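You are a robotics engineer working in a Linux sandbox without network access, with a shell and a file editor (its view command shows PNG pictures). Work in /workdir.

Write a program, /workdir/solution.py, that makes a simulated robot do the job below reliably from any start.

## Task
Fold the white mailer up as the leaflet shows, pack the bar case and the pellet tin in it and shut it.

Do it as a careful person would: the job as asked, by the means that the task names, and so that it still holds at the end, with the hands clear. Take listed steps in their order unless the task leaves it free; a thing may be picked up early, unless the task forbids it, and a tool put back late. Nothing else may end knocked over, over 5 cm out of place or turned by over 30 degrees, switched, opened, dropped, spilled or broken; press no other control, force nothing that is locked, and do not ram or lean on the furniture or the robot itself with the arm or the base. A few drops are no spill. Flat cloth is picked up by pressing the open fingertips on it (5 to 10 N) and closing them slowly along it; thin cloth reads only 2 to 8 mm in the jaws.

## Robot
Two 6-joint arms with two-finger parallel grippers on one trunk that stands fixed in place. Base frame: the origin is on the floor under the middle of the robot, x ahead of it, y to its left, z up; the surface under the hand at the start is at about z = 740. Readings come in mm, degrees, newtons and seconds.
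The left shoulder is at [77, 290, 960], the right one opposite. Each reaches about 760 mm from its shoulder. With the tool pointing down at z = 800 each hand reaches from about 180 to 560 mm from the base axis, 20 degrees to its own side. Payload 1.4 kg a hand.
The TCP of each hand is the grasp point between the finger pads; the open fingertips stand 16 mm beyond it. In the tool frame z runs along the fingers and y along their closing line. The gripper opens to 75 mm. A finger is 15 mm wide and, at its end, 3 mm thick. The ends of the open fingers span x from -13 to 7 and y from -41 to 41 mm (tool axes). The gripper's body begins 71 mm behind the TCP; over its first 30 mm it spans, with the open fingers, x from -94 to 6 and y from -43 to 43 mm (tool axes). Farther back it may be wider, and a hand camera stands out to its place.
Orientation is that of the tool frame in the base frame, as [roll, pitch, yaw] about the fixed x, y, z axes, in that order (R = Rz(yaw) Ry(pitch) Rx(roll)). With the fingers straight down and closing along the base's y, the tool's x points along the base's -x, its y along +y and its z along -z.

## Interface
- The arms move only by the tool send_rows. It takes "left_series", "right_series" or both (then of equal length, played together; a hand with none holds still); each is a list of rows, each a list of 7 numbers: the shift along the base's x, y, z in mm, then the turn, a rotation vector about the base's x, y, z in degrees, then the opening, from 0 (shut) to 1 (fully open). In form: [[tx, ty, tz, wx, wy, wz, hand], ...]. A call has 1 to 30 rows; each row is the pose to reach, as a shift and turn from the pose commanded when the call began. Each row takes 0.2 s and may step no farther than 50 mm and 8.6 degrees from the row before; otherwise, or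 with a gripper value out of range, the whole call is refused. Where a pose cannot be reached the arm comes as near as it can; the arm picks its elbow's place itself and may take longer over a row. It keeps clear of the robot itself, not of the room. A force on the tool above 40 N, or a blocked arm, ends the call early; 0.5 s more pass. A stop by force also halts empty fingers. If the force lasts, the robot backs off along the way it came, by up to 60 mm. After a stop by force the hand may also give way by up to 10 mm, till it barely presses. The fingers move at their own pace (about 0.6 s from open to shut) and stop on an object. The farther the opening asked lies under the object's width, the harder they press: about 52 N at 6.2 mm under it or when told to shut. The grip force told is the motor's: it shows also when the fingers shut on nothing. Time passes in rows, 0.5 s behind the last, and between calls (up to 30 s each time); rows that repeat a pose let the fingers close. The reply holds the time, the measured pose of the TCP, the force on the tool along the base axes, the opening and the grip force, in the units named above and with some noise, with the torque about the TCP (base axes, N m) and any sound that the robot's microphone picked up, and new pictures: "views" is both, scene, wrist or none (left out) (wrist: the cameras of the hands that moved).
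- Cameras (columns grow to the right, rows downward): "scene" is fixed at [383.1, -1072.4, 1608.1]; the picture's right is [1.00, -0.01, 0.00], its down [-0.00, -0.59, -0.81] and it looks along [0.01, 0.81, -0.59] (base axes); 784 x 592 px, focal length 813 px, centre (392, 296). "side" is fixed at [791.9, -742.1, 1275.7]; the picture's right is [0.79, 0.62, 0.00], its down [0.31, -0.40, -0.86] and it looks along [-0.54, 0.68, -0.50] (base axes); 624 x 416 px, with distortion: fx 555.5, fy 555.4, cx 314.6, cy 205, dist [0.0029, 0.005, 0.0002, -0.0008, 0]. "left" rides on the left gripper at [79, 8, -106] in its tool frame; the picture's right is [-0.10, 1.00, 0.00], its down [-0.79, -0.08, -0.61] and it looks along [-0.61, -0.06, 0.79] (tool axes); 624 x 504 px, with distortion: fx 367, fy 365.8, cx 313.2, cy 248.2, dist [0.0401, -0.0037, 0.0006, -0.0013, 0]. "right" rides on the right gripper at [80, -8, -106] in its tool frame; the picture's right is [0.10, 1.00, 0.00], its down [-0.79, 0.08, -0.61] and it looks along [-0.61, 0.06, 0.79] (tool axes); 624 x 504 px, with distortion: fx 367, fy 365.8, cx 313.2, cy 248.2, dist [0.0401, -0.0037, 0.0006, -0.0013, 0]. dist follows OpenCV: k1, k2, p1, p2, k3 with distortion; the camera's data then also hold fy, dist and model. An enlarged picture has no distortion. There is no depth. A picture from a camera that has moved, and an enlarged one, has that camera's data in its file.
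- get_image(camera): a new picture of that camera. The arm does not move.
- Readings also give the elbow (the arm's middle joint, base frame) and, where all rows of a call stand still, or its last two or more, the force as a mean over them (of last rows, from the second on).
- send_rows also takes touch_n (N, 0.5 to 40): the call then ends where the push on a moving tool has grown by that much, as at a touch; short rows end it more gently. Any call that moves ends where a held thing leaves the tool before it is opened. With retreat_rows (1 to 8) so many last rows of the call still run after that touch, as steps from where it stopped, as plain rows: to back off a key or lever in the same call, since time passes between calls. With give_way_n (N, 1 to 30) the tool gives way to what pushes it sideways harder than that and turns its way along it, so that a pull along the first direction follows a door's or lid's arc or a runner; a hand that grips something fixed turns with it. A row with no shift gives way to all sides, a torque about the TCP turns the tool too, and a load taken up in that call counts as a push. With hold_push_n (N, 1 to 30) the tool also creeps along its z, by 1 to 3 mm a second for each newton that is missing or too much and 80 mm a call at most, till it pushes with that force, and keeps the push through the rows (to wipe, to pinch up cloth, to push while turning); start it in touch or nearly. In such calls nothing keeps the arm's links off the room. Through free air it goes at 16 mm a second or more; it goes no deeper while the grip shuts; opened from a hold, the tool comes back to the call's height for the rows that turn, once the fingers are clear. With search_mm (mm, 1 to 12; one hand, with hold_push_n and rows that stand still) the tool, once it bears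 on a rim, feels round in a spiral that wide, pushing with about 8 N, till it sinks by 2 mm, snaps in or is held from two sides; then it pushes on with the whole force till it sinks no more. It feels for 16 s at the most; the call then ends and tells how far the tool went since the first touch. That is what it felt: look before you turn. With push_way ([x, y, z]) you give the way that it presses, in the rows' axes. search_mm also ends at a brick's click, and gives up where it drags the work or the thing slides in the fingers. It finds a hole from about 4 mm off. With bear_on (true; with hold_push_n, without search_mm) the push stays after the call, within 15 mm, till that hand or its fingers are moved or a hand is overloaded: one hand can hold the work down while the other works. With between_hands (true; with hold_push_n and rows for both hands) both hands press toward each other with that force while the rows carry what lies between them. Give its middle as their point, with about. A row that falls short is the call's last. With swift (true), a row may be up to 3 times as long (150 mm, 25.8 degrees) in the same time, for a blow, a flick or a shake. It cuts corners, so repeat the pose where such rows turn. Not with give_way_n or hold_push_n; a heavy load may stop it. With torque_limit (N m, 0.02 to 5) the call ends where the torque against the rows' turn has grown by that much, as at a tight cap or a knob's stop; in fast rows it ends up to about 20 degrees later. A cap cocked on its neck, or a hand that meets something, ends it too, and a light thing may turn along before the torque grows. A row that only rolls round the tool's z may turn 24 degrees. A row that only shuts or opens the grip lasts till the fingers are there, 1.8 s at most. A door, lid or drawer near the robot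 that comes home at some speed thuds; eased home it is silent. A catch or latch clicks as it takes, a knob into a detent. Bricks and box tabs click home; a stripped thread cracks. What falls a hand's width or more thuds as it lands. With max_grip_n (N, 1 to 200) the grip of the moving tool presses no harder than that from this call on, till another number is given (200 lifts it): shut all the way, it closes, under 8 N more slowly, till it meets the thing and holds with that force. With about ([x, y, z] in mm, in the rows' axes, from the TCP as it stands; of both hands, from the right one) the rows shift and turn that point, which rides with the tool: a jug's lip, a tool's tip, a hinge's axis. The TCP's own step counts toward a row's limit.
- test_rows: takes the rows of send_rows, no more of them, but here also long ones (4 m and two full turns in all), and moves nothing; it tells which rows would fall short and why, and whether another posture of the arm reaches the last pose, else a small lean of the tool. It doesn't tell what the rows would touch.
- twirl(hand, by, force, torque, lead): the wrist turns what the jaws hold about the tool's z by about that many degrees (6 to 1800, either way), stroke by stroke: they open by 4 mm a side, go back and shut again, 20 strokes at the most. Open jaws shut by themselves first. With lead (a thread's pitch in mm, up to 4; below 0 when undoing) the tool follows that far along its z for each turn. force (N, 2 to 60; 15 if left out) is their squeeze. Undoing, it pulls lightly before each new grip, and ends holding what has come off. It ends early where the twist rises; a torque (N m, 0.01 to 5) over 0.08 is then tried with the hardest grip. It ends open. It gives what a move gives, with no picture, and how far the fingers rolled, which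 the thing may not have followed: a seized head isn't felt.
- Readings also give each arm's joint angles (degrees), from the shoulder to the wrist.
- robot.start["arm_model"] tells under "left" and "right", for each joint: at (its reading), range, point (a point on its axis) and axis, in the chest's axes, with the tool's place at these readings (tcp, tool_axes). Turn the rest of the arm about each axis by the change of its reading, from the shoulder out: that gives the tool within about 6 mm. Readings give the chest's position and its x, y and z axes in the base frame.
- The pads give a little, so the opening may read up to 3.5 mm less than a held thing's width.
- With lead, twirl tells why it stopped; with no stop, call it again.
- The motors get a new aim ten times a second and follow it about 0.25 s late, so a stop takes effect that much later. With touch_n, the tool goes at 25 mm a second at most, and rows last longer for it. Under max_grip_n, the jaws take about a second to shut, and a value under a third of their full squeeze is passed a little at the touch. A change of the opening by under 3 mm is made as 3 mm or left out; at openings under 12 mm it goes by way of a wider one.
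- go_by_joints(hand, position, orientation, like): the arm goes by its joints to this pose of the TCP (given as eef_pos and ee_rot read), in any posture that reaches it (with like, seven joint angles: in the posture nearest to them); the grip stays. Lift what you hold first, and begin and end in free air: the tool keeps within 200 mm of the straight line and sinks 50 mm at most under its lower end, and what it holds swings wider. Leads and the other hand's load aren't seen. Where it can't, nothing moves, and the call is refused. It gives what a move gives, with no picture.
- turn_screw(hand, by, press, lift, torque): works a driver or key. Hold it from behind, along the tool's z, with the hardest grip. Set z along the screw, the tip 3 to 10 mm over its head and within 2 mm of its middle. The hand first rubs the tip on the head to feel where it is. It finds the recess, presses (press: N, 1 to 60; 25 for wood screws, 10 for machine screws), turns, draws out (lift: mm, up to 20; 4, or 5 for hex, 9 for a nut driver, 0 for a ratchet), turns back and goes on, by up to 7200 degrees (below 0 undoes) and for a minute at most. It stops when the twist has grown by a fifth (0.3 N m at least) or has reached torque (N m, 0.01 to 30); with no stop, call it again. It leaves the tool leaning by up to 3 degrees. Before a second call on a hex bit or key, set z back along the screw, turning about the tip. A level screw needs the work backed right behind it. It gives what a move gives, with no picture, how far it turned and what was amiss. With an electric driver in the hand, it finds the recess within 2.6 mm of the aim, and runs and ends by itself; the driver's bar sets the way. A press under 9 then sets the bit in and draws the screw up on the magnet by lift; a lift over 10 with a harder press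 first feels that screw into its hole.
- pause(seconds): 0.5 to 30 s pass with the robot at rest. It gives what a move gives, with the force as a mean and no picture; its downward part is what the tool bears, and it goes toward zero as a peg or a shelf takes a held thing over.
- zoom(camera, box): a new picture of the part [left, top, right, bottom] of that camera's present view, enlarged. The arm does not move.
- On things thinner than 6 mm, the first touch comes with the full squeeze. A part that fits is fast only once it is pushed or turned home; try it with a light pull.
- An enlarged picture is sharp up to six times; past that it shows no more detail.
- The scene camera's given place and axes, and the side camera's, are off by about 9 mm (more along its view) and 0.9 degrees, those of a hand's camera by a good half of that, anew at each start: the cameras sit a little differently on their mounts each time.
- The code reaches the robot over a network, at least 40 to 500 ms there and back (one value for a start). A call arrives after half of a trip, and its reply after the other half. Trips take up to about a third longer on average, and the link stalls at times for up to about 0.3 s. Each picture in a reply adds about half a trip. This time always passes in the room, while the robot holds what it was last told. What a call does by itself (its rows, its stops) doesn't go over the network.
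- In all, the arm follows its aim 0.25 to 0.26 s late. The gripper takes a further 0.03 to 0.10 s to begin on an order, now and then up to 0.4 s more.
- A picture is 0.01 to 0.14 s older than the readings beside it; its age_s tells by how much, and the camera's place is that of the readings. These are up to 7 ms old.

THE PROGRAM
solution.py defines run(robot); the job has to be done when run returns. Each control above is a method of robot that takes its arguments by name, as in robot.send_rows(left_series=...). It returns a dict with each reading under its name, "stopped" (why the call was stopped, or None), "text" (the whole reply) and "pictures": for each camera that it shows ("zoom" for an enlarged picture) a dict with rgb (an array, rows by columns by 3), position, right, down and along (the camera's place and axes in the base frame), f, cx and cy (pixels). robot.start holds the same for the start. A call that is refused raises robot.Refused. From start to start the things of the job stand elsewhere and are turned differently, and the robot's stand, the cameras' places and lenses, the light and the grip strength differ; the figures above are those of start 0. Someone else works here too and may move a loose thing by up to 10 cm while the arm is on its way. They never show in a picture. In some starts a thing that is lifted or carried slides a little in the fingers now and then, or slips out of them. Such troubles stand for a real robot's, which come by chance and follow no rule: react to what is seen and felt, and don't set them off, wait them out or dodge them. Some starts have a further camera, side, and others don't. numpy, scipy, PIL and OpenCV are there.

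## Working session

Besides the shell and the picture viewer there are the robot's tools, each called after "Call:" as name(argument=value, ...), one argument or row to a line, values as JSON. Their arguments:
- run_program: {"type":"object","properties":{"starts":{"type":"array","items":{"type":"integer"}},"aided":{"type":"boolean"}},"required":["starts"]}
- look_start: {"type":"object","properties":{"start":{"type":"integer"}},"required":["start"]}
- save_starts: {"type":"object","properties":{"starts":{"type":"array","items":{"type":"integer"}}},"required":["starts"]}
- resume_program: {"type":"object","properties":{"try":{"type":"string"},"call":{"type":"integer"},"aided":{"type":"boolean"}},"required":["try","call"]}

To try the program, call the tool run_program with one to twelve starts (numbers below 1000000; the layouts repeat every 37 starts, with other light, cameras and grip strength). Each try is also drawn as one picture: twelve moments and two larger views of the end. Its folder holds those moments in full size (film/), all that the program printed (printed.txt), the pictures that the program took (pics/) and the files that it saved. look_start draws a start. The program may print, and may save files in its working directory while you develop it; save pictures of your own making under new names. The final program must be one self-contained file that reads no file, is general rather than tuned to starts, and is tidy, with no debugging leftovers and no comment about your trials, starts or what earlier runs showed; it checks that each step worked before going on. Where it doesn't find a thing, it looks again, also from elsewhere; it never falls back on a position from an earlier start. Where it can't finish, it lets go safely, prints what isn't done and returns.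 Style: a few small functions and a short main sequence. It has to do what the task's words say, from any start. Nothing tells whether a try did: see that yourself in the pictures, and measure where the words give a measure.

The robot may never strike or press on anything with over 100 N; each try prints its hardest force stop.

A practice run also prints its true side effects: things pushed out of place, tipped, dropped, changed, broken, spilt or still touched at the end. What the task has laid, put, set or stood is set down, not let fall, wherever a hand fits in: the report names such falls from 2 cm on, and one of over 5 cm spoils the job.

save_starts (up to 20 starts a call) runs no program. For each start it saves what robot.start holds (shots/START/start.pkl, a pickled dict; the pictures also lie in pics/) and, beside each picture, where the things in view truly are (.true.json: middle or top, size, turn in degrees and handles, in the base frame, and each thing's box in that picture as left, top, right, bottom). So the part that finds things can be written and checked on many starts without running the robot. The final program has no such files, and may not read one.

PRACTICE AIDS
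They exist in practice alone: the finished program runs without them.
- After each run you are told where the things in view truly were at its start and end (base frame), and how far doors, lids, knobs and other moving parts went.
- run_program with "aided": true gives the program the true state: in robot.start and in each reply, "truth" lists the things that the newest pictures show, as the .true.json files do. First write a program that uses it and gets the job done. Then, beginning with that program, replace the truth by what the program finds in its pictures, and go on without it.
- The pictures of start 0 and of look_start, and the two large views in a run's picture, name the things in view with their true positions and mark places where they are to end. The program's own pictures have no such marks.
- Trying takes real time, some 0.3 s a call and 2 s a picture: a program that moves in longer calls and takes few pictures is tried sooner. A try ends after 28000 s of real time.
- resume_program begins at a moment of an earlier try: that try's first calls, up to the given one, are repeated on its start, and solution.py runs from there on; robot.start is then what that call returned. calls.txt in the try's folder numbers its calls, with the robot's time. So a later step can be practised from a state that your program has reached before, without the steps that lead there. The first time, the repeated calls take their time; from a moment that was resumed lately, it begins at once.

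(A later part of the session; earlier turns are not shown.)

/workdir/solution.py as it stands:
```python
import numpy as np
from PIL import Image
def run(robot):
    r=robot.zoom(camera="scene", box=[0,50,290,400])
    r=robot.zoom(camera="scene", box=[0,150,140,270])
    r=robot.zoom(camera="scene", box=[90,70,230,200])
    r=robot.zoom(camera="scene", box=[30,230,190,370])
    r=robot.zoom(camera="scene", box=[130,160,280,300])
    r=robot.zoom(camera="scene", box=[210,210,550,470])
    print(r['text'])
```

View /tmp/m1.png

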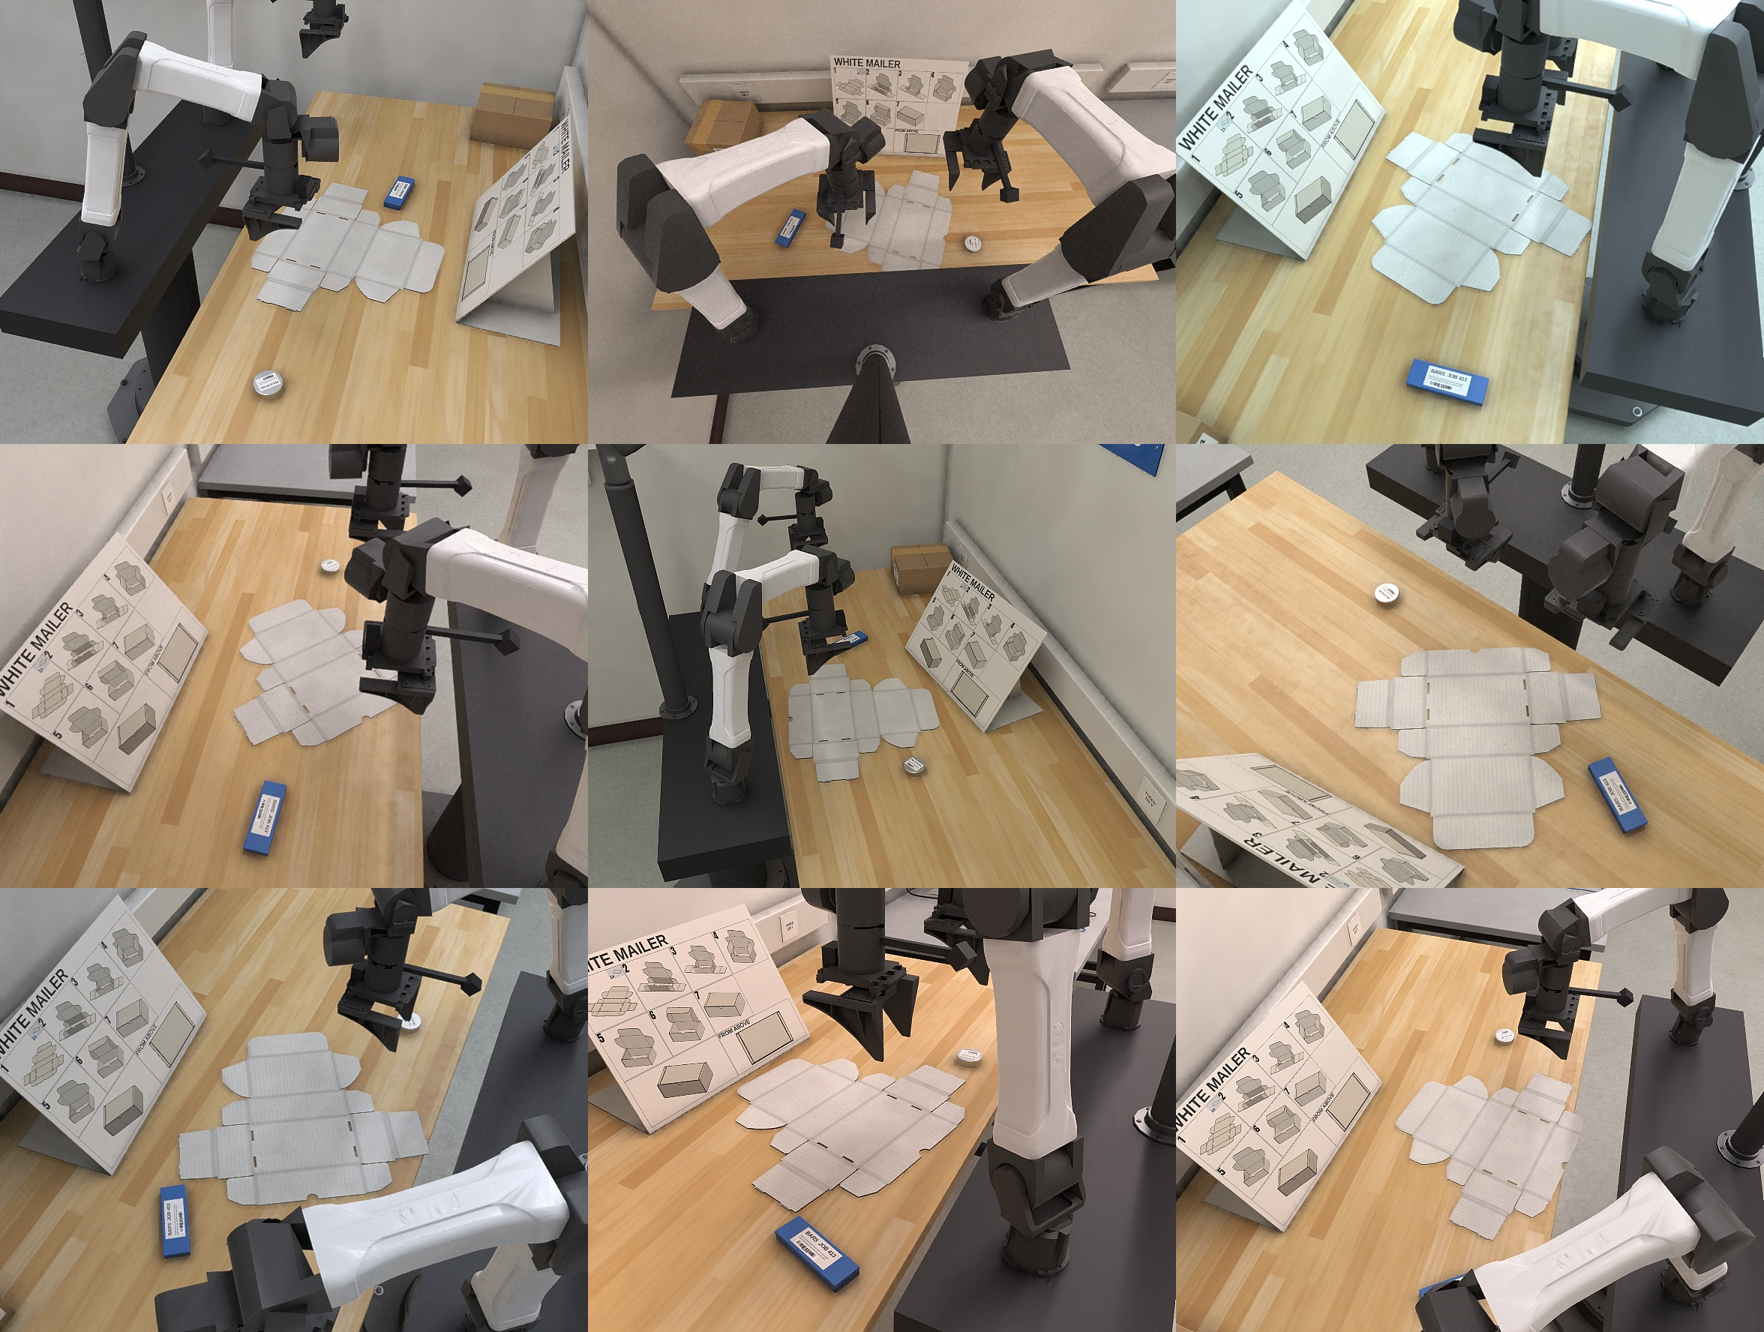

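View /tmp/m2.png

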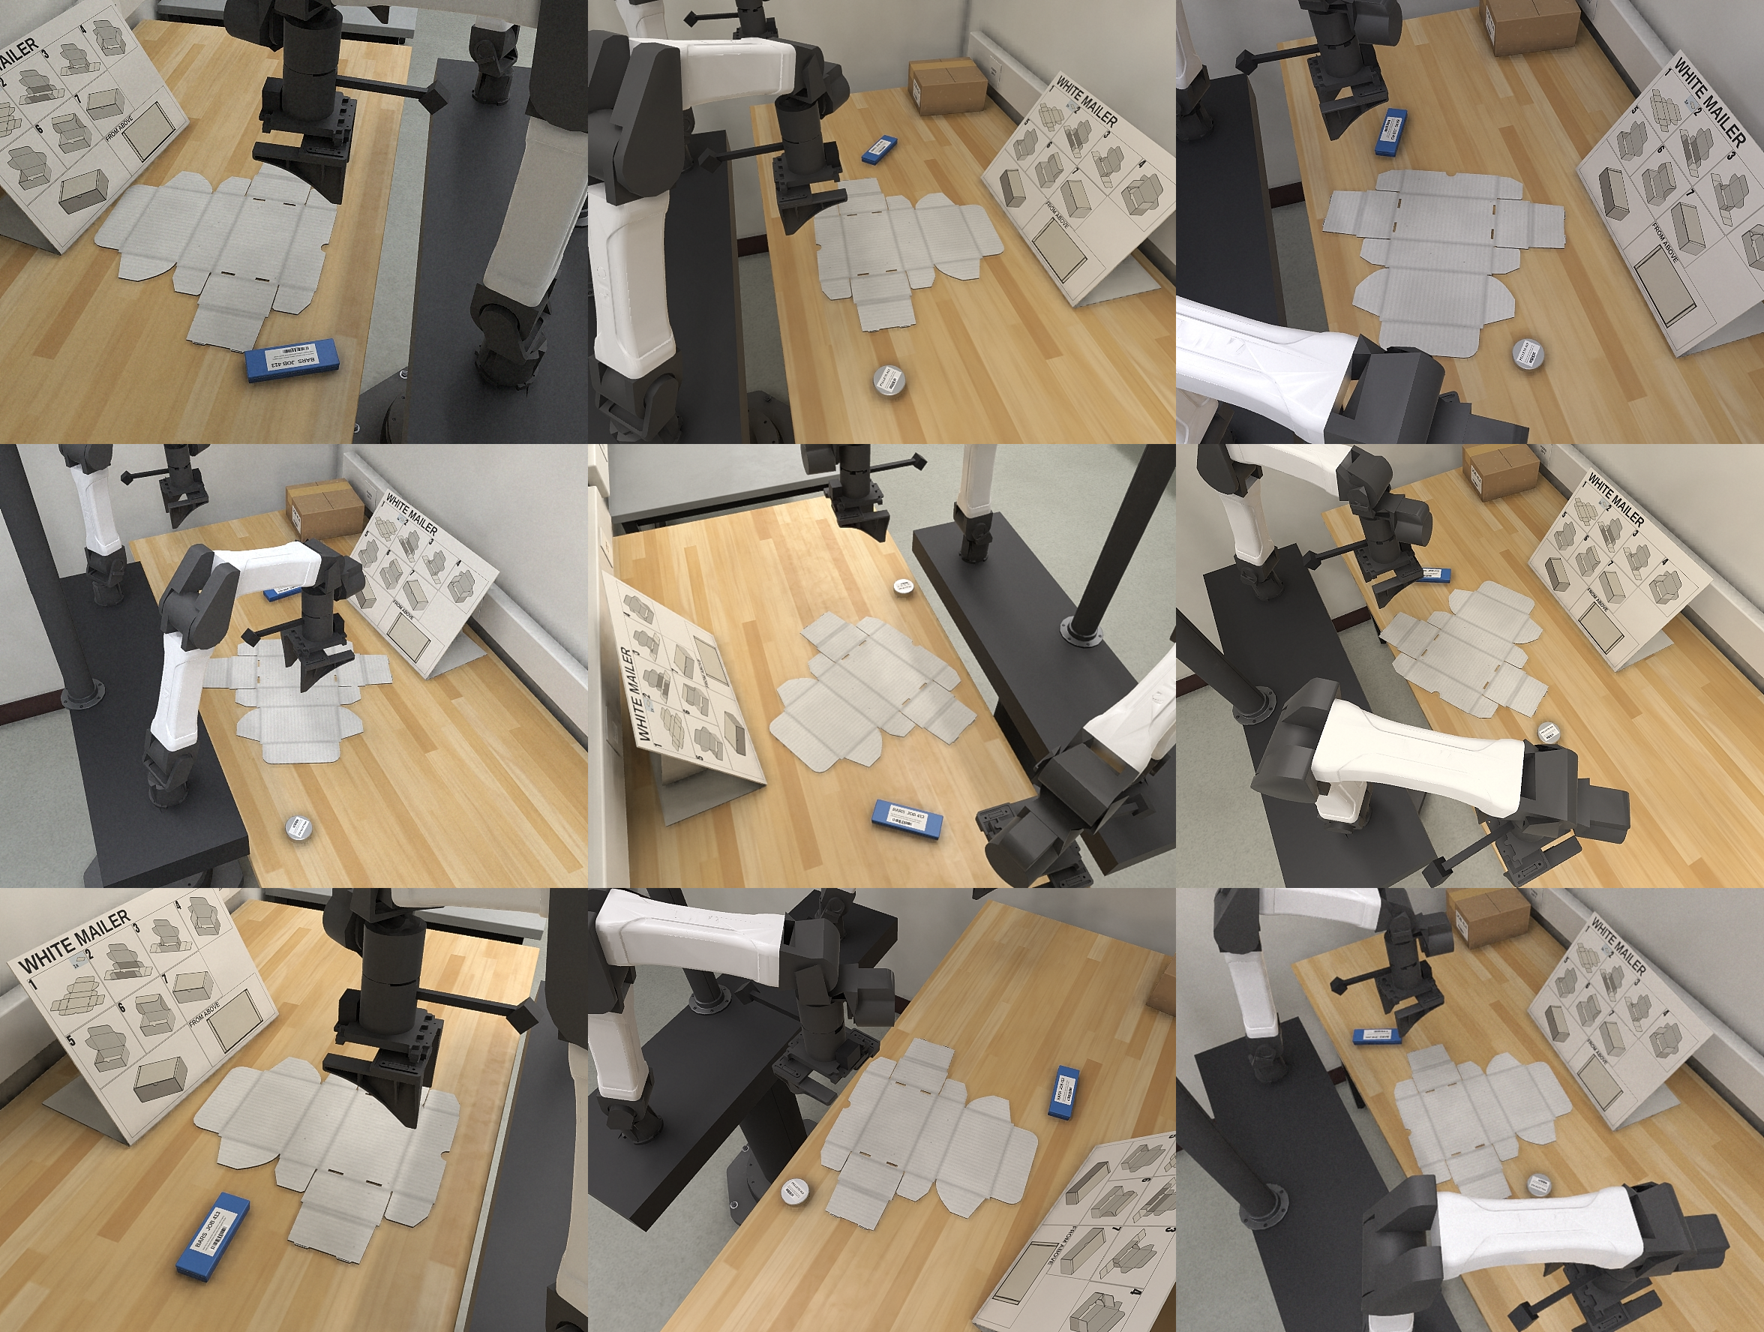

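View /tmp/m3.png

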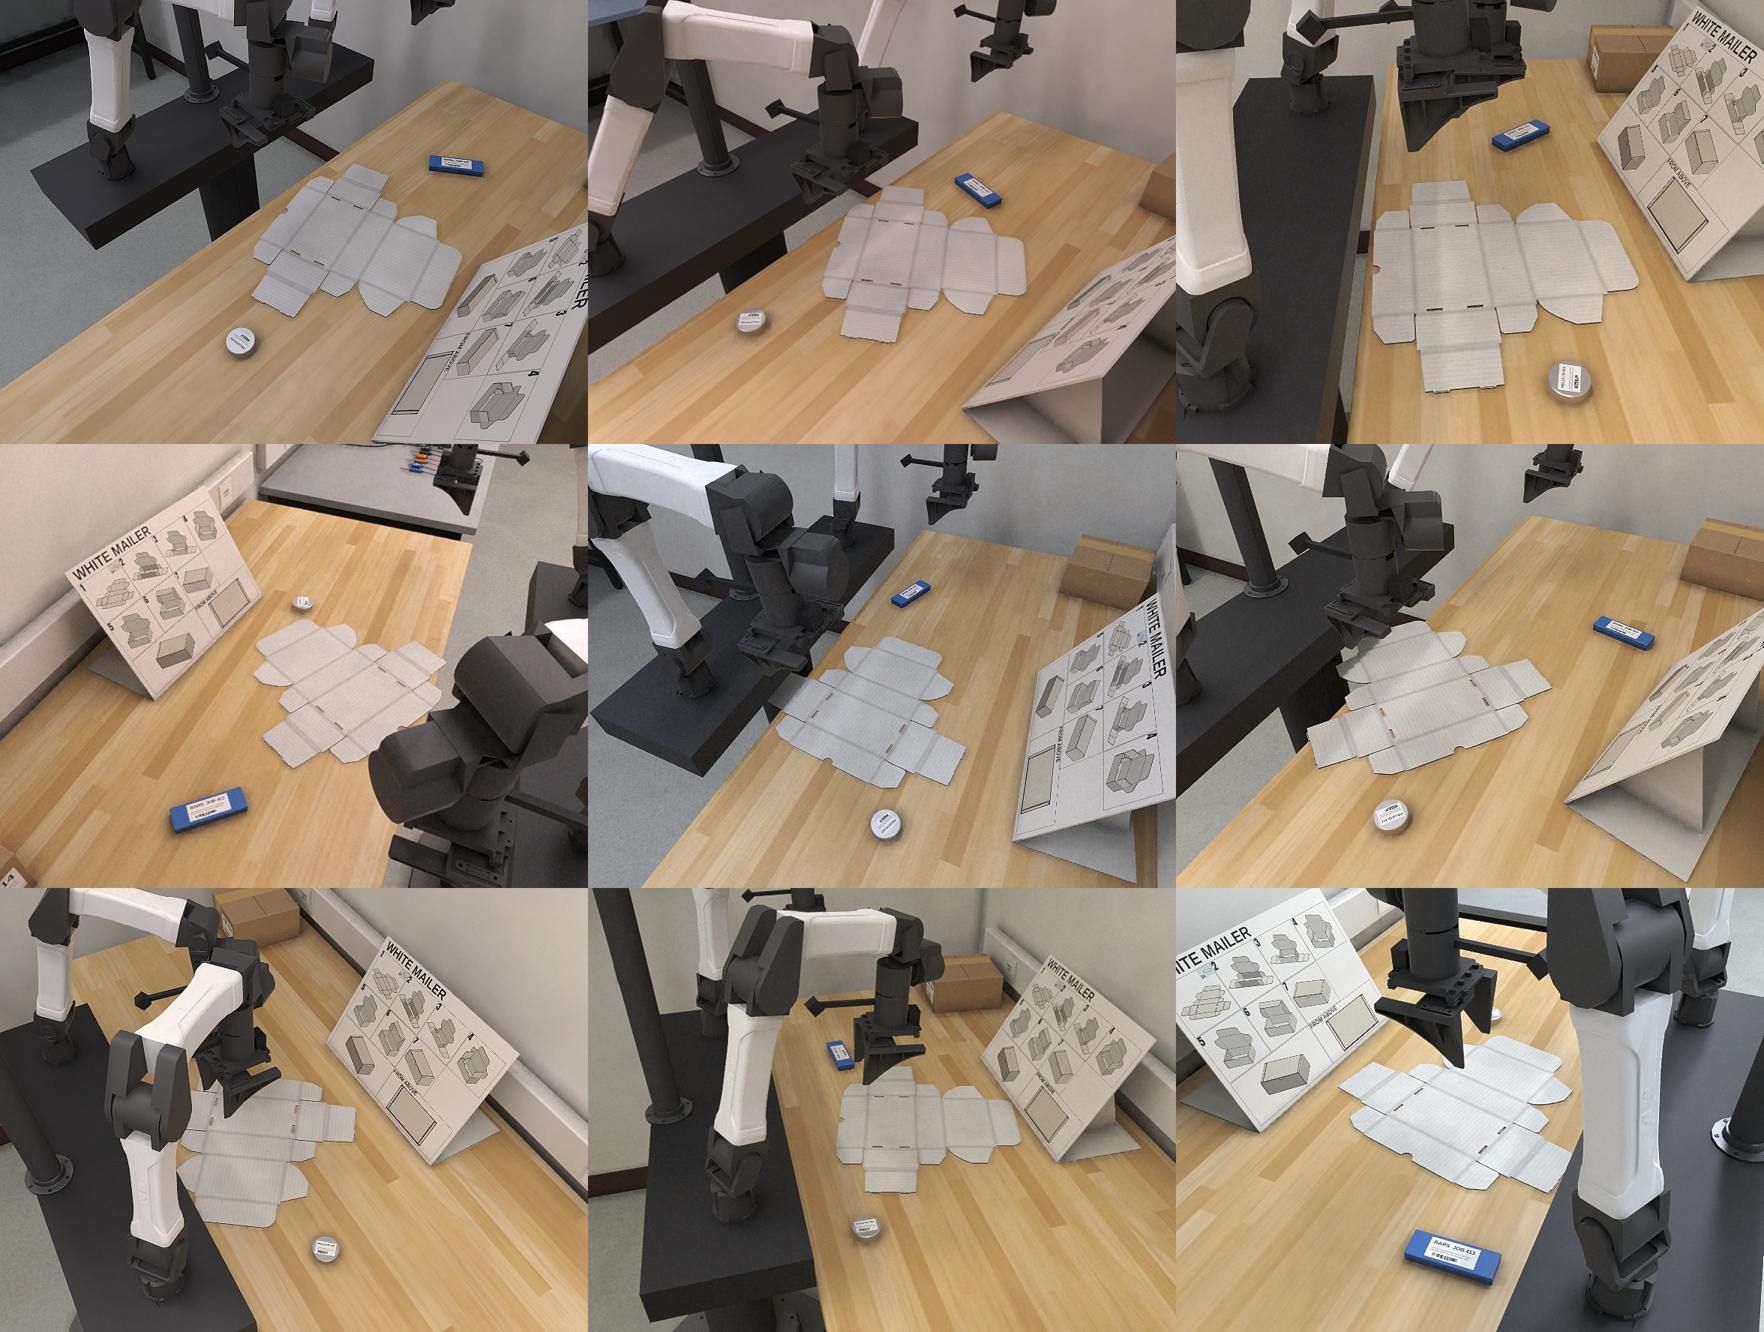

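```bash
mkdir -p /workdir/dev && cd /workdir/dev && cat > base.py <<'E'
import time, pickle
import numpy as np
import cv2
from scipy.spatial.transform import Rotation as Rot
np.set_printoptions(precision=1, suppress=True, linewidth=200)
A=lambda *a: np.array(a,float)
def unit(v):
    v=np.asarray(v,float); return v/np.linalg.norm(v)
def rot(axis,deg): return Rot.from_rotvec(unit(axis)*np.radians(deg)).as_matrix()
def rotvec(R): return np.degrees(Rot.from_matrix(R).as_rotvec())
def frame(z,x):
    z=unit(z); x=np.asarray(x,float); x=unit(x-z*(x@z)); return np.column_stack([x,np.cross(z,x),z])
DOWN=frame([0,0,-1],[-1,0,0])
class Rig:
    def __init__(s,robot,cmd=None):
        s.r=robot; s.last=robot.start; s.cmd={}; s.n=0
        for h in('left','right'):
            p,R=s.pose(h); s.cmd[h]=[p,R,s.last[h+'_gripper_width']/75]
        if cmd: s.cmd=cmd
        s.truth={}; s.take(robot.start)
    def take(s,r):
        if 'left_eef_pos' in r: s.last=r
        t=r.get('truth')
        if t:
            for x in (t['things'] if isinstance(t,dict) else t): s.truth[x['name'].replace('white mailer ','')]=x
        return r
    def pose(s,h):
        return np.array(s.last[h+'_eef_pos'],float),Rot.from_euler('xyz',s.last[h+'_ee_rot'],degrees=True).as_matrix()
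    def go(s,views='none',step=40,turn=8,n=1,hold=0,kw={},**paths):
        """paths: hand=[(p,R,g),...] waypoints (None keeps); both hands have equally many"""
        seq={h:[] for h in paths}; cur={h:list(s.cmd[h]) for h in paths}
        for i in range(len(next(iter(paths.values())))):
            tgt={h:[c if v is None else v for v,c in zip(paths[h][i],cur[h])] for h in paths}
            k=n
            for h in paths:
                k=max(k,int(np.ceil(np.linalg.norm(tgt[h][0]-cur[h][0])/step)),int(np.ceil(np.linalg.norm(rotvec(tgt[h][1]@cur[h][1].T))/turn)))
            for h in paths:
                w=rotvec(tgt[h][1]@cur[h][1].T)
                for j in range(1,k+1):
                    f=j/k
                    seq[h].append([cur[h][0]+f*(tgt[h][0]-cur[h][0]),Rot.from_rotvec(np.radians(w*f)).as_matrix()@cur[h][1],cur[h][2]+f*(tgt[h][2]-cur[h][2])])
                cur[h]=tgt[h]
        for h in paths: seq[h]+= [seq[h][-1]]*hold
        N=len(next(iter(seq.values())))
        i=0
        while i<N:
            j=min(N,i+30)
            while any(np.linalg.norm(rotvec(x[1]@s.cmd[h][1].T))>170 for h in paths for x in seq[h][i:j]): j-=1
            args={h+'_series':[[*map(float,p-s.cmd[h][0]),*map(float,rotvec(R@s.cmd[h][1].T)),float(np.clip(g,0,1))] for p,R,g in seq[h][i:j]] for h in paths}
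            if j==N and views!='none': args['views']=views
            r=s.take(s.r.send_rows(**args,**kw)); s.n+=1
            for h in paths: s.cmd[h]=list(seq[h][j-1])
            if r['stopped']:
                print('STOP',r['stopped'])
                for h in paths:
                    p,R=s.pose(h); s.cmd[h]=[p,R,s.cmd[h][2]]
                return r
            i=j
        return r
    def err(s,h):
        p,R=s.pose(h); return f"{h} t={s.last['clock']:.0f} p={p} dp={p-s.cmd[h][0]} dR={rotvec(R@s.cmd[h][1].T)} F={np.array(s.last[h+'_ft_force'])} w={s.last[h+'_gripper_width']} q={np.array(s.last[h+'_joint angles'])[[0,1,3,4,5,6]]}"
    def angles(s):
        return {k:v['now'] for k,v in s.truth.items() if 'now' in v and abs(v['now'])>1}
def project(cam,P):
    d=np.atleast_2d(P)-cam['position']; x=d@cam['right']/(d@cam['along']); y=d@cam['down']/(d@cam['along'])
    if 'dist' in cam and cam['dist'] is not None:
        k1,k2,p1,p2,k3=cam['dist']; r2=x*x+y*y; f=1+k1*r2+k2*r2*r2+k3*r2**3
        x,y=x*f+2*p1*x*y+p2*(r2+2*x*x),y*f+p1*(r2+2*y*y)+2*p2*x*y
    return np.column_stack([cam['f']*x+cam['cx'],cam.get('fy',cam['f'])*y+cam['cy']])
def zoom_at(g,camera,P,mm):
    cam=g.r.start['pictures'][camera] if 'pictures' in g.r.start and camera in g.r.start['pictures'] else g.cams[camera]
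    u,v=project(cam,P)[0]; w=mm*cam['f']/((P-cam['position'])@cam['along'])/2; H,W=cam['rgb'].shape[:2]; h=w*H/W
    u=np.clip(u,w,W-w); v=np.clip(v,h,H-h)
    return g.take(g.r.zoom(camera=camera,box=[int(u-w),int(v-h),int(u+w),int(v+h)]))
E
cat > e1.py <<'E'
def run(robot):
    g=Rig(robot)
    print(robot.start.get('truth')[:2] if robot.start.get('truth') else None)
    g.go(left=[(A(300,350,1000),None,None)]); print(g.err('left'))
    cam=robot.start['pictures']['scene']
    al=cam['along']
    P=A(380,-330,1000)
    # views of the gripper: camera looking along tool y, tool x, and tool z
    z=unit(np.cross(al,[1,0,0])); z=z if z[2]<0 else -z
    R=frame(z,[-1,0,0])
    r=g.go(right=[(P,R,1)],hold=2); print(r['text']); print(g.err('right'))
    zoom_at(g,'scene',P-R[:,2]*70-R[:,0]*0,330)
    R2=rot(z,-90)@R
    for RR in (rot(z,90)@R,R2):
        g.go(right=[(P,R,1),(P,RR,1)],hold=2); print(g.err('right'))
        zoom_at(g,'scene',P-R[:,2]*60,280)
    g.go(right=[(P,R2,0)],hold=4,views='wrist'); print(g.err('right'))
    zoom_at(g,'scene',P-R[:,2]*30,160)
    g.go(right=[(P,R,0)],hold=4); print(g.err('right'))
    zoom_at(g,'scene',P-R[:,2]*30,160)
    for p in ([350,-200,900],[450,-100,800],[350,-100,800],[350,0,800],[400,100,800]):
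        g.go(right=[(A(*p),DOWN,0)],hold=2); print(g.err('right'))
        r=g.take(robot.pause(seconds=1)); print('   ',g.err('right'))
    r=g.go(right=[(A(450,-280,800),DOWN,0),(A(450,-280,770),DOWN,0)],hold=2); print(g.err('right'))
    for z in range(768,738,-2):
        g.go(right=[(A(450,-280,z),DOWN,0)],hold=2); print(z,g.err('right'))
    r=g.go(right=[(A(450,-280,800),DOWN,0)],hold=2,views='both'); print(r['text']); print(r.keys())
    print(robot.test_rows(right_series=[[0,0,0,0,0,170,0]])['text'])
E
cat > mk.sh <<'E'
#!/bin/bash
cd /workdir/dev; cat "$@" > /workdir/solution.py; python3 -m py_compile /workdir/solution.py
E
chmod +x mk.sh; ./mk.sh base.py e1.py
```

```text
(no output)
```

Call:
run_program(
  starts=[0],
  aided=true,
)

```text
start 0: the program ran to its end; ended at 61 s after 40 calls; force stops 0; side effects: none; picture: runs/004_start0/film.png
truly, at the start (base frame, mm): white mailer middle [317.0, -29.0, 741.0], turned -44.0 degrees; bar case middle [300.0, 367.0, 748.0], turned -77.0 degrees; white mailer inside top [320.0, -26.0, 743.0], turned -44.0 degrees; pellet tin middle [401.0, -360.0, 748.0], turned -40.0 degrees; white mailer right front ear middle [345.0, -171.0, 741.0], turned to -0.0 degrees (shut 90.0, open 0.0); white mailer right wall top middle [434.0, -142.0, 741.0], turned to 0.0 degrees (shut 90.0, open 0.0); white mailer right outer wall middle [410.0, -118.0, 741.0], turned to -0.0 degrees (shut 90.0, open 0.0); white mailer right inner wall middle [458.0, -165.0, 741.0], turned to 0.0 degrees (shut 90.0, open 0.0); white mailer left back ear middle [290.0, 113.0, 741.0], turned to 0.0 degrees (shut 90.0, open 0.0); white mailer left lid wing middle [355.0, 168.0, 741.0], turned to 0.0 degrees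 (shut 90.0, open 0.0); white mailer front wall middle [259.0, -89.0, 741.0], turned to 0.0 degrees (shut 90.0, open 0.0); white mailer right back ear middle [460.0, -51.0, 741.0], turned to 0.0 degrees (shut 90.0, open 0.0); white mailer left outer wall middle [224.0, 61.0, 741.0], turned to -0.0 degrees (shut 90.0, open 0.0); white mailer left wall top middle [200.0, 84.0, 741.0], turned to 0.0 degrees (shut 90.0, open 0.0); white mailer back wall middle [376.0, 32.0, 741.0], turned to -0.0 degrees (shut 90.0, open 0.0); white mailer left inner wall middle [176.0, 107.0, 741.0], turned to 0.0 degrees (shut 90.0, open 0.0)
truly, at the end (base frame, mm): white mailer middle [317.0, -29.0, 741.0], turned -44.0 degrees; bar case middle [300.0, 367.0, 748.0], turned -77.0 degrees; white mailer inside top [320.0, -26.0, 743.0], turned -44.0 degrees; pellet tin middle [401.0, -360.0, 748.0], turned -40.0 degrees; white mailer right inner wall middle [458.0, -165.0, 741.0], turned to 0.0 degrees (shut 90.0, open 0.0); white mailer right wall top middle [434.0, -142.0, 741.0], turned to 0.0 degrees (shut 90.0, open 0.0); white mailer right front ear middle [345.0, -171.0, 741.0], turned to -0.0 degrees (shut 90.0, open 0.0); white mailer right outer wall middle [410.0, -118.0, 741.0], turned to -0.0 degrees (shut 90.0, open 0.0); white mailer right back ear middle [460.0, -51.0, 741.0], turned to 0.0 degrees (shut 90.0, open 0.0); white mailer front wall middle [259.0, -89.0, 741.0], turned to 0.0 degrees (shut 90.0, open 0.0); white mailer left lid wing middle [355.0, 168.0, 741.0], turned to 0.0 degrees (shut 90.0, open 0.0); white mailer right lid wing middle [512.0, 16.0, 741.0], turned to 0.0 degrees (shut 90.0, open 0.0); white mailer back wall middle [376.0, 32.0, 741.0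], turned to -0.0 degrees (shut 90.0, open 0.0); white mailer left back ear middle [290.0, 113.0, 741.0], turned to 0.0 degrees (shut 90.0, open 0.0); white mailer left inner wall middle [176.0, 107.0, 741.0], turned to 0.0 degrees (shut 90.0, open 0.0); white mailer tuck flap middle [489.0, 149.0, 741.0], turned to -0.0 degrees (shut 90.0, open 0.0)
truly, parts that move: white mailer right front ear turns from 90 (shut) to 0 (open) degrees: -0 at the start, -0 to -0 on the way, -0 at the end; white mailer right wall top turns from 90 (shut) to 0 (open) degrees: 0 at the start, 0 to 0 on the way, 0 at the end; white mailer right outer wall turns from 90 (shut) to 0 (open) degrees: -0 at the start, -0 to -0 on the way, -0 at the end; white mailer right inner wall turns from 90 (shut) to 0 (open) degrees: 0 at the start, 0 to 0 on the way, 0 at the end; white mailer left back ear turns from 90 (shut) to 0 (open) degrees: 0 at the start, 0 to 0 on the way, 0 at the end; white mailer left lid wing turns from 90 (shut) to 0 (open) degrees: 0 at the start, 0 to 0 on the way, 0 at the end; white mailer front wall turns from 90 (shut) to 0 (open) degrees: 0 at the start, 0 to 0 on the way, 0 at the end; white mailer right back ear turns from 90 (shut) to 0 (open) degrees: 0 at the start, 0 to 0 on the way, 0 at the end
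0.2 -0.7] w=0.0 q=[-0.5 46.7 91.3 41.6 90.4 -0.6]
752 right t=52 p=[ 438.1 -304.2  755.7] dp=[-11.9 -24.2   3.7] dR=[-0.4 -0.2  0.1] F=[-0.7  0.   0.8] w=0.0 q=[-0.4 47.1 91.3 41.4 90.4 -0.6]
750 right t=53 p=[ 438.2 -304.1  755.6] dp=[-11.8 -24.1   5.6] dR=[-0.4 -0.2  0.2] F=[-1.6 -0.3  2.7] w=0.0 q=[-0.4 47.2 91.3 41.3 90.4 -0.6]
748 right t=54 p=[ 438.2 -304.3  755.4] dp=[-11.8 -24.3   7.4] dR=[-0.4 -0.2  0.1] F=[-1.4  0.6  3.2] w=0.0 q=[-0.4 47.2 91.3 41.3 90.4 -0.6]
746 right t=55 p=[ 438.2 -304.5  755.3] dp=[-11.8 -24.5   9.3] dR=[-0.4 -0.2  0.1] F=[-1.9  0.2  4.2] w=0.0 q=[-0.5 47.2 91.3 41.3 90.4 -0.6]
744 right t=57 p=[ 438.2 -304.3  755.2] dp=[-11.8 -24.3  11.2] dR=[-0.4 -0.2  0.1] F=[-0.8 -0.1  4.4] w=0.0 q=[-0.5 47.2 91.3 41.3 90.4 -0.6]
742 right t=58 p=[ 438.  -304.5  755.1] dp=[-12.  -24.5  13.1] dR=[-0.4 -0.2  0.1] F=[-1.5  0.6  4.5] w=0.0 q=[-0.5 47.2 91.3 41.2 90.3 -0.6]
740 right t=59 p=[ 438.  -304.9  754.9] dp=[-12.  -24.9  14.9] dR=[-0.3 -0.2  0.1] F=[-1.7  0.   7.1] w=0.0 q=[-0.5 47.3 91.3 41.2 90.3 -0.6]
clock: 60.5
left_eef_pos: [297.8, 350.1, 1000.7]
left_ee_rot: [179.5, 0.1, 179.9]
left_ft_force: [-0.4, -0.3, -0.3]
left_mean force: [-0.27, -0.6, -0.02]
left_torque: [0.0, 0.0, 0.04]
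left_gripper_width: 75.0
left_grip_force: 0.0
left_joint angles: [-9.8, 3.0, 0.0, 96.8, 80.0, 90.4, -9.9]
left_elbow: [93.1, 306.0, 1223.8]
right_eef_pos: [438.6, -304.7, 797.9]
right_ee_rot: [-179.7, -0.1, -179.9]
right_ft_force: [-0.8, 0.1, -0.3]
right_mean force: [0.33, 0.07, -0.31]
right_torque: [0.02, -0.02, -0.04]
right_gripper_width: 0.0
right_grip_force: 39.3
right_joint angles: [-0.5, 42.7, 0.0, 88.4, 49.0, 90.3, -0.6]
right_elbow: [259.1, -302.0, 1154.0]
right joints allow a turn about the tool's z of: [120.0, -120.0]
chest position: [-0.1, 0.1, 960.1]
chest axes: [[1.0, 0.0, 0.0], [0.0, 1.0, 0.0], [0.0, 0.0, 1.0]]
dict_keys(['stopped', 'text', 'clock', 'left_eef_pos', 'left_ee_rot', 'left_ft_force', 'left_mean force', 'left_torque', 'left_gripper_width', 'left_grip_force', 'left_joint angles', 'left_elbow', 'right_eef_pos', 'right_ee_rot', 'right_ft_force', 'right_mean force', 'right_torque', 'right_gripper_width', 'right_grip_force', 'right_joint angles', 'right_elbow', "right joints allow a turn about the tool's z of", 'chest position', 'chest axes', 'truth', 'pictures'])
right hand would fall short: row 1 (row 1: joint 6 at its end (1 is at the shoulder); short by 1.0 mm and 46.0 degrees; no clear posture reaches the last pose from here)
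```

```bash
cd /workdir; cut -c1-230 runs/004_start0/printed.txt | head -62; ls runs/004_start0/pics | grep png; cat > dev/mont.py <<'E'
import sys
from PIL import Image
def mont(files,out='/tmp/m.png',cols=3,w=620):
    ims=[Image.open(f).convert('RGB') for f in files]
    ims=[i.resize((w,int(i.height*w/i.width)),Image.LANCZOS) for i in ims]
    h=max(i.height for i in ims); rows=(len(ims)+cols-1)//cols
    W=Image.new('RGB',(w*cols,h*rows))
    for k,i in enumerate(ims): W.paste(i,(w*(k%cols),h*(k//cols)))
    W.save(out)
if __name__=='__main__': mont(sys.argv[3:],cols=int(sys.argv[1]),w=int(sys.argv[2]))
E
python3 dev/mont.py 3 660 $(ls runs/004_start0/pics/*.png | tail -n +5 | head -6)
```

```text
[{'name': 'white mailer', 'centre': [317.0, -29.0, 741.0], 'size': [196.0, 108.0, 3.0], 'yaw': -44.0, 'tilt': 0, 'foot_top_z': [740.0, 743.0]}, {'name': 'bar case', 'centre': [300.0, 367.0, 748.0], 'size': [126.0, 43.0, 17.0], 'ya
left t=2 p=[ 297.2  349.7 1000.4] dp=[-2.8 -0.3  0.4] dR=[0.3 0.2 0.1] F=[1.3 0.2 1.1] w=75.0 q=[-9.7  2.9 97.  80.  90.5 -9.8]
clock: 3.9
left_eef_pos: [297.1, 350.2, 1000.4]
left_ee_rot: [179.5, 0.0, 179.9]
left_ft_force: [-0.1, -0.5, -0.3]
left_mean force: [-0.45, -0.3, -0.05]
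left_torque: [0.0, 0.01, -0.03]
left_gripper_width: 75.0
left_grip_force: 0.1
left_joint angles: [-9.8, 2.9, 0.0, 96.9, 80.0, 90.5, -9.8]
left_elbow: [93.1, 306.0, 1223.8]
right_eef_pos: [381.0, -325.5, 1000.8]
right_ee_rot: [-144.2, 0.1, -179.9]
right_ft_force: [0.1, -0.9, -0.4]
right_mean force: [-1.05, -0.47, -0.44]
right_torque: [0.05, 0.01, -0.02]
right_gripper_width: 75.0
right_grip_force: 0.0
right_joint angles: [11.2, 24.5, 0.0, 77.3, 86.0, 125.1, 13.6]
right_elbow: [187.0, -275.1, 1200.1]
right joints allow a turn about the tool's z of: [100.0, -140.0]
chest position: [-0.1, 0.1, 960.1]
chest axes: [[1.0, 0.0, 0.0], [0.0, 1.0, 0.0], [0.0, 0.0, 1.0]]
right t=4 p=[ 381.  -325.5 1000.8] dp=[1.  4.5 0.8] dR=[ 0.5 -0.1  0.1] F=[ 0.1 -0.9 -0.4] w=75.0 q=[ 11.2  24.5  77.3  86.  125.1  13.6]
right t=8 p=[ 380.4 -330.   999.4] dp=[ 0.4  0.  -0.6] dR=[0.1 0.6 0.4] F=[0.2 0.7 0.3] w=75.0 q=[  5.8  12.5  87.7  84.3 126.   96.8]
right t=14 p=[ 379.7 -330.6  999. ] dp=[-0.3 -0.6 -1. ] dR=[-0.3  0.1 -0.4] F=[0.4 0.1 0.5] w=75.0 q=[ 17.9  18.5  92.5  82.2 124.5 -67.6]
right t=17 p=[ 379.6 -329.9  999.3] dp=[-0.4  0.1 -0.7] dR=[-0.1  0.1 -0.2] F=[0.3 0.4 0.4] w=0.0 q=[ 18.   18.3  92.6  82.1 124.3 -67.8]
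right t=21 p=[ 379.9 -329.   997.3] dp=[-0.1  1.  -2.7] dR=[0.3 0.6 0.5] F=[ 0.   0.  -0.7] w=0.0 q=[ 10.7  24.3  78.4  85.1 125.2  12.5]
right t=23 p=[ 350.3 -203.4  898.2] dp=[ 0.3 -3.4 -1.8] dR=[-0.3  0.2  0.2] F=[ 1.3 -0.8 -0.8] w=0.0 q=[ 16.2  19.2 100.8  60.2  90.2  16.1]
    right t=25 p=[ 350.2 -203.5  898.2] dp=[ 0.2 -3.5 -1.8] dR=[-0.3  0.2  0.2] F=[0.7 0.1 0.5] w=0.0 q=[ 16.2  19.2 100.8  60.2  90.2  16.1]
right t=27 p=[ 449.8 -101.3  799.5] dp=[-0.2 -1.3 -0.5] dR=[ 0.  -0.5  0.2] F=[-1.3 -1.   0.2] w=0.0 q=[24.7 54.2 66.7 58.7 90.2 24.5]
    right t=28 p=[ 449.8 -101.2  799.6] dp=[-0.2 -1.2 -0.4] dR=[ 0.  -0.5  0.2] F=[-1.3 -1.1 -0.4] w=0.0 q=[24.7 54.2 66.6 58.7 90.2 24.5]
right t=30 p=[ 349.2 -103.   798.5] dp=[-0.8 -3.  -1.5] dR=[-0.3  0.2  0.2] F=[ 1.   0.5 -0.6] w=0.0 q=[ 30.7  36.1 100.   44.3  90.2  30.5]
    right t=31 p=[ 349.2 -103.   798.5] dp=[-0.8 -3.  -1.5] dR=[-0.3  0.2  0.2] F=[ 1.8  0.7 -0.4] w=0.0 q=[ 30.7  36.1 100.   44.3  90.2  30.5]
right t=33 p=[349.6  -1.5 800.6] dp=[-0.4 -1.5  0.6] dR=[ 0.2 -0.4  0.3] F=[-0.8 -0.6 -0.4] w=0.0 q=[41.9 47.2 79.5 52.9 90.1 41.6]
    right t=35 p=[349.7  -1.5 800.6] dp=[-0.3 -1.5  0.6] dR=[ 0.2 -0.4  0.3] F=[-1.4 -1.1  0.5] w=0.0 q=[41.9 47.2 79.5 52.9 90.1 41.6]
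right t=36 p=[388.3  77.6 800.9] dp=[-11.7 -22.4   0.9] dR=[ 0.2 -0.3  0.2] F=[-1.  -1.2 -0.2] w=0.0 q=[45.4 78.2 19.3 82.2 90.1 45.3]
    right t=38 p=[388.3  77.7 801. ] dp=[-11.7 -22.3   1. ] dR=[ 0.2 -0.3  0.2] F=[-0.4 -0.9  0. ] w=0.0 q=[45.5 78.2 19.3 82.1 90.1 45.3]
right t=41 p=[ 442.3 -304.6  775.4] dp=[ -7.7 -24.6   5.4] dR=[-0.4 -0.5 -0. ] F=[0.6 0.2 0.9] w=0.0 q=[-0.5 45.3 89.3 44.9 90.4 -0.5]
768 right t=42 p=[ 441.1 -304.7  772. ] dp=[ -8.9 -24.7   4. ] dR=[-0.4 -0.4  0.1] F=[ 0.  -0.7  0.7] w=0.0 q=[-0.5 45.6 89.6 44.4 90.4 -0.5]
766 right t=43 p=[ 440.9 -304.6  770.2] dp=[ -9.1 -24.6   4.2] dR=[-0.4 -0.3  0.1] F=[-0.1 -0.9 -0.5] w=0.0 q=[-0.5 45.8 89.9 44.  90.4 -0.5]
764 right t=44 p=[ 440.3 -304.4  768.1] dp=[ -9.7 -24.4   4.1] dR=[-0.4 -0.4  0.1] F=[ 0.2  0.  -0.2] w=0.0 q=[-0.4 45.9 90.2 43.5 90.4 -0.5]
762 right t=46 p=[ 439.9 -305.1  766. ] dp=[-10.1 -25.1   4. ] dR=[-0.4 -0.4  0.1] F=[ 0.  -0.7  0. ] w=0.0 q=[-0.5 46.1 90.5 43.1 90.4 -0.6]
760 right t=47 p=[ 438.9 -304.4  763.6] dp=[-11.1 -24.4   3.6] dR=[-0.4 -0.3  0.1] F=[ 0.1  0.4 -0.1] w=0.0 q=[-0.5 46.3 90.7 42.7 90.4 -0.6]
758 right t=48 p=[ 439.3 -304.6  761.9] dp=[-10.7 -24.6   3.9] dR=[-0.4 -0.4  0.1] F=[0.3 0.6 0.1] w=0.0 q=[-0.5 46.5 90.8 42.3 90.4 -0.6]
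756 right t=49 p=[ 438.8 -304.7  760.6] dp=[-11.2 -24.7   4.6] dR=[-0.4 -0.4  0.1] F=[-1.   0.2  0.6] w=0.0 q=[-0.5 46.5 91.1 41.9 90.4 -0.6]
754 right t=50 p=[ 438.2 -304.5  758.6] dp=[-11.8 -24.5   4.6] dR=[-0.4 -0.4  0.1] F=[-0.3 -0.2 -0.7] w=0.0 q=[-0.5 46.7 91.3 41.6 90.4 -0.6]
752 right t=52 p=[ 438.1 -304.2  755.7] dp=[-11.9 -24.2   3.7] dR=[-0.4 -0.2  0.1] F=[-0.7  0.   0.8] w=0.0 q=[-0.4 47.1 91.3 41.4 90.4 -0.6]
750 right t=53 p=[ 438.2 -304.1  755.6] dp=[-11.8 -24.1   5.6] dR=[-0.4 -0.2  0.2] F=[-1.6 -0.3  2.7] w=0.0 q=[-0.4 47.2 91.3 41.3 90.4 -0.6]
748 right t=54 p=[ 438.2 -304.3  755.4] dp=[-11.8 -24.3   7.4] dR=[-0.4 -0.2  0.1] F=[-1.4  0.6  3.2] w=0.0 q=[-0.4 47.2 91.3 41.3 90.4 -0.6]
746 right t=55 p=[ 438.2 -304.5  755.3] dp=[-11.8 -24.5   9.3] dR=[-0.4 -0.2  0.1] F=[-1.9  0.2  4.2] w=0.0 q=[-0.5 47.2 91.3 41.3 90.4 -0.6]
744 right t=57 p=[ 438.2 -304.3  755.2] dp=[-11.8 -24.3  11.2] dR=[-0.4 -0.2  0.1] F=[-0.8 -0.1  4.4] w=0.0 q=[-0.5 47.2 91.3 41.3 90.4 -0.6]
742 right t=58 p=[ 438.  -304.5  755.1] dp=[-12.  -24.5  13.1] dR=[-0.4 -0.2  0.1] F=[-1.5  0.6  4.5] w=0.0 q=[-0.5 47.2 91.3 41.2 90.3 -0.6]
740 right t=59 p=[ 438.  -304.9  754.9] dp=[-12.  -24.9  14.9] dR=[-0.3 -0.2  0.1] F=[-1.7  0.   7.1] w=0.0 q=[-0.5 47.3 91.3 41.2 90.3 -0.6]
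clock: 60.5
left_eef_pos: [297.8, 350.1, 1000.7]
left_ee_rot: [179.5, 0.1, 179.9]
left_ft_force: [-0.4, -0.3, -0.3]
left_mean force: [-0.27, -0.6, -0.02]
left_torque: [0.0, 0.0, 0.04]
left_gripper_width: 75.0
000_left.png
000_right.png
000_scene.png
000_side.png
003_zoom.png
006_zoom.png
010_zoom.png
011_right.png
012_zoom.png
015_zoom.png
048_right.png
048_scene.png
```

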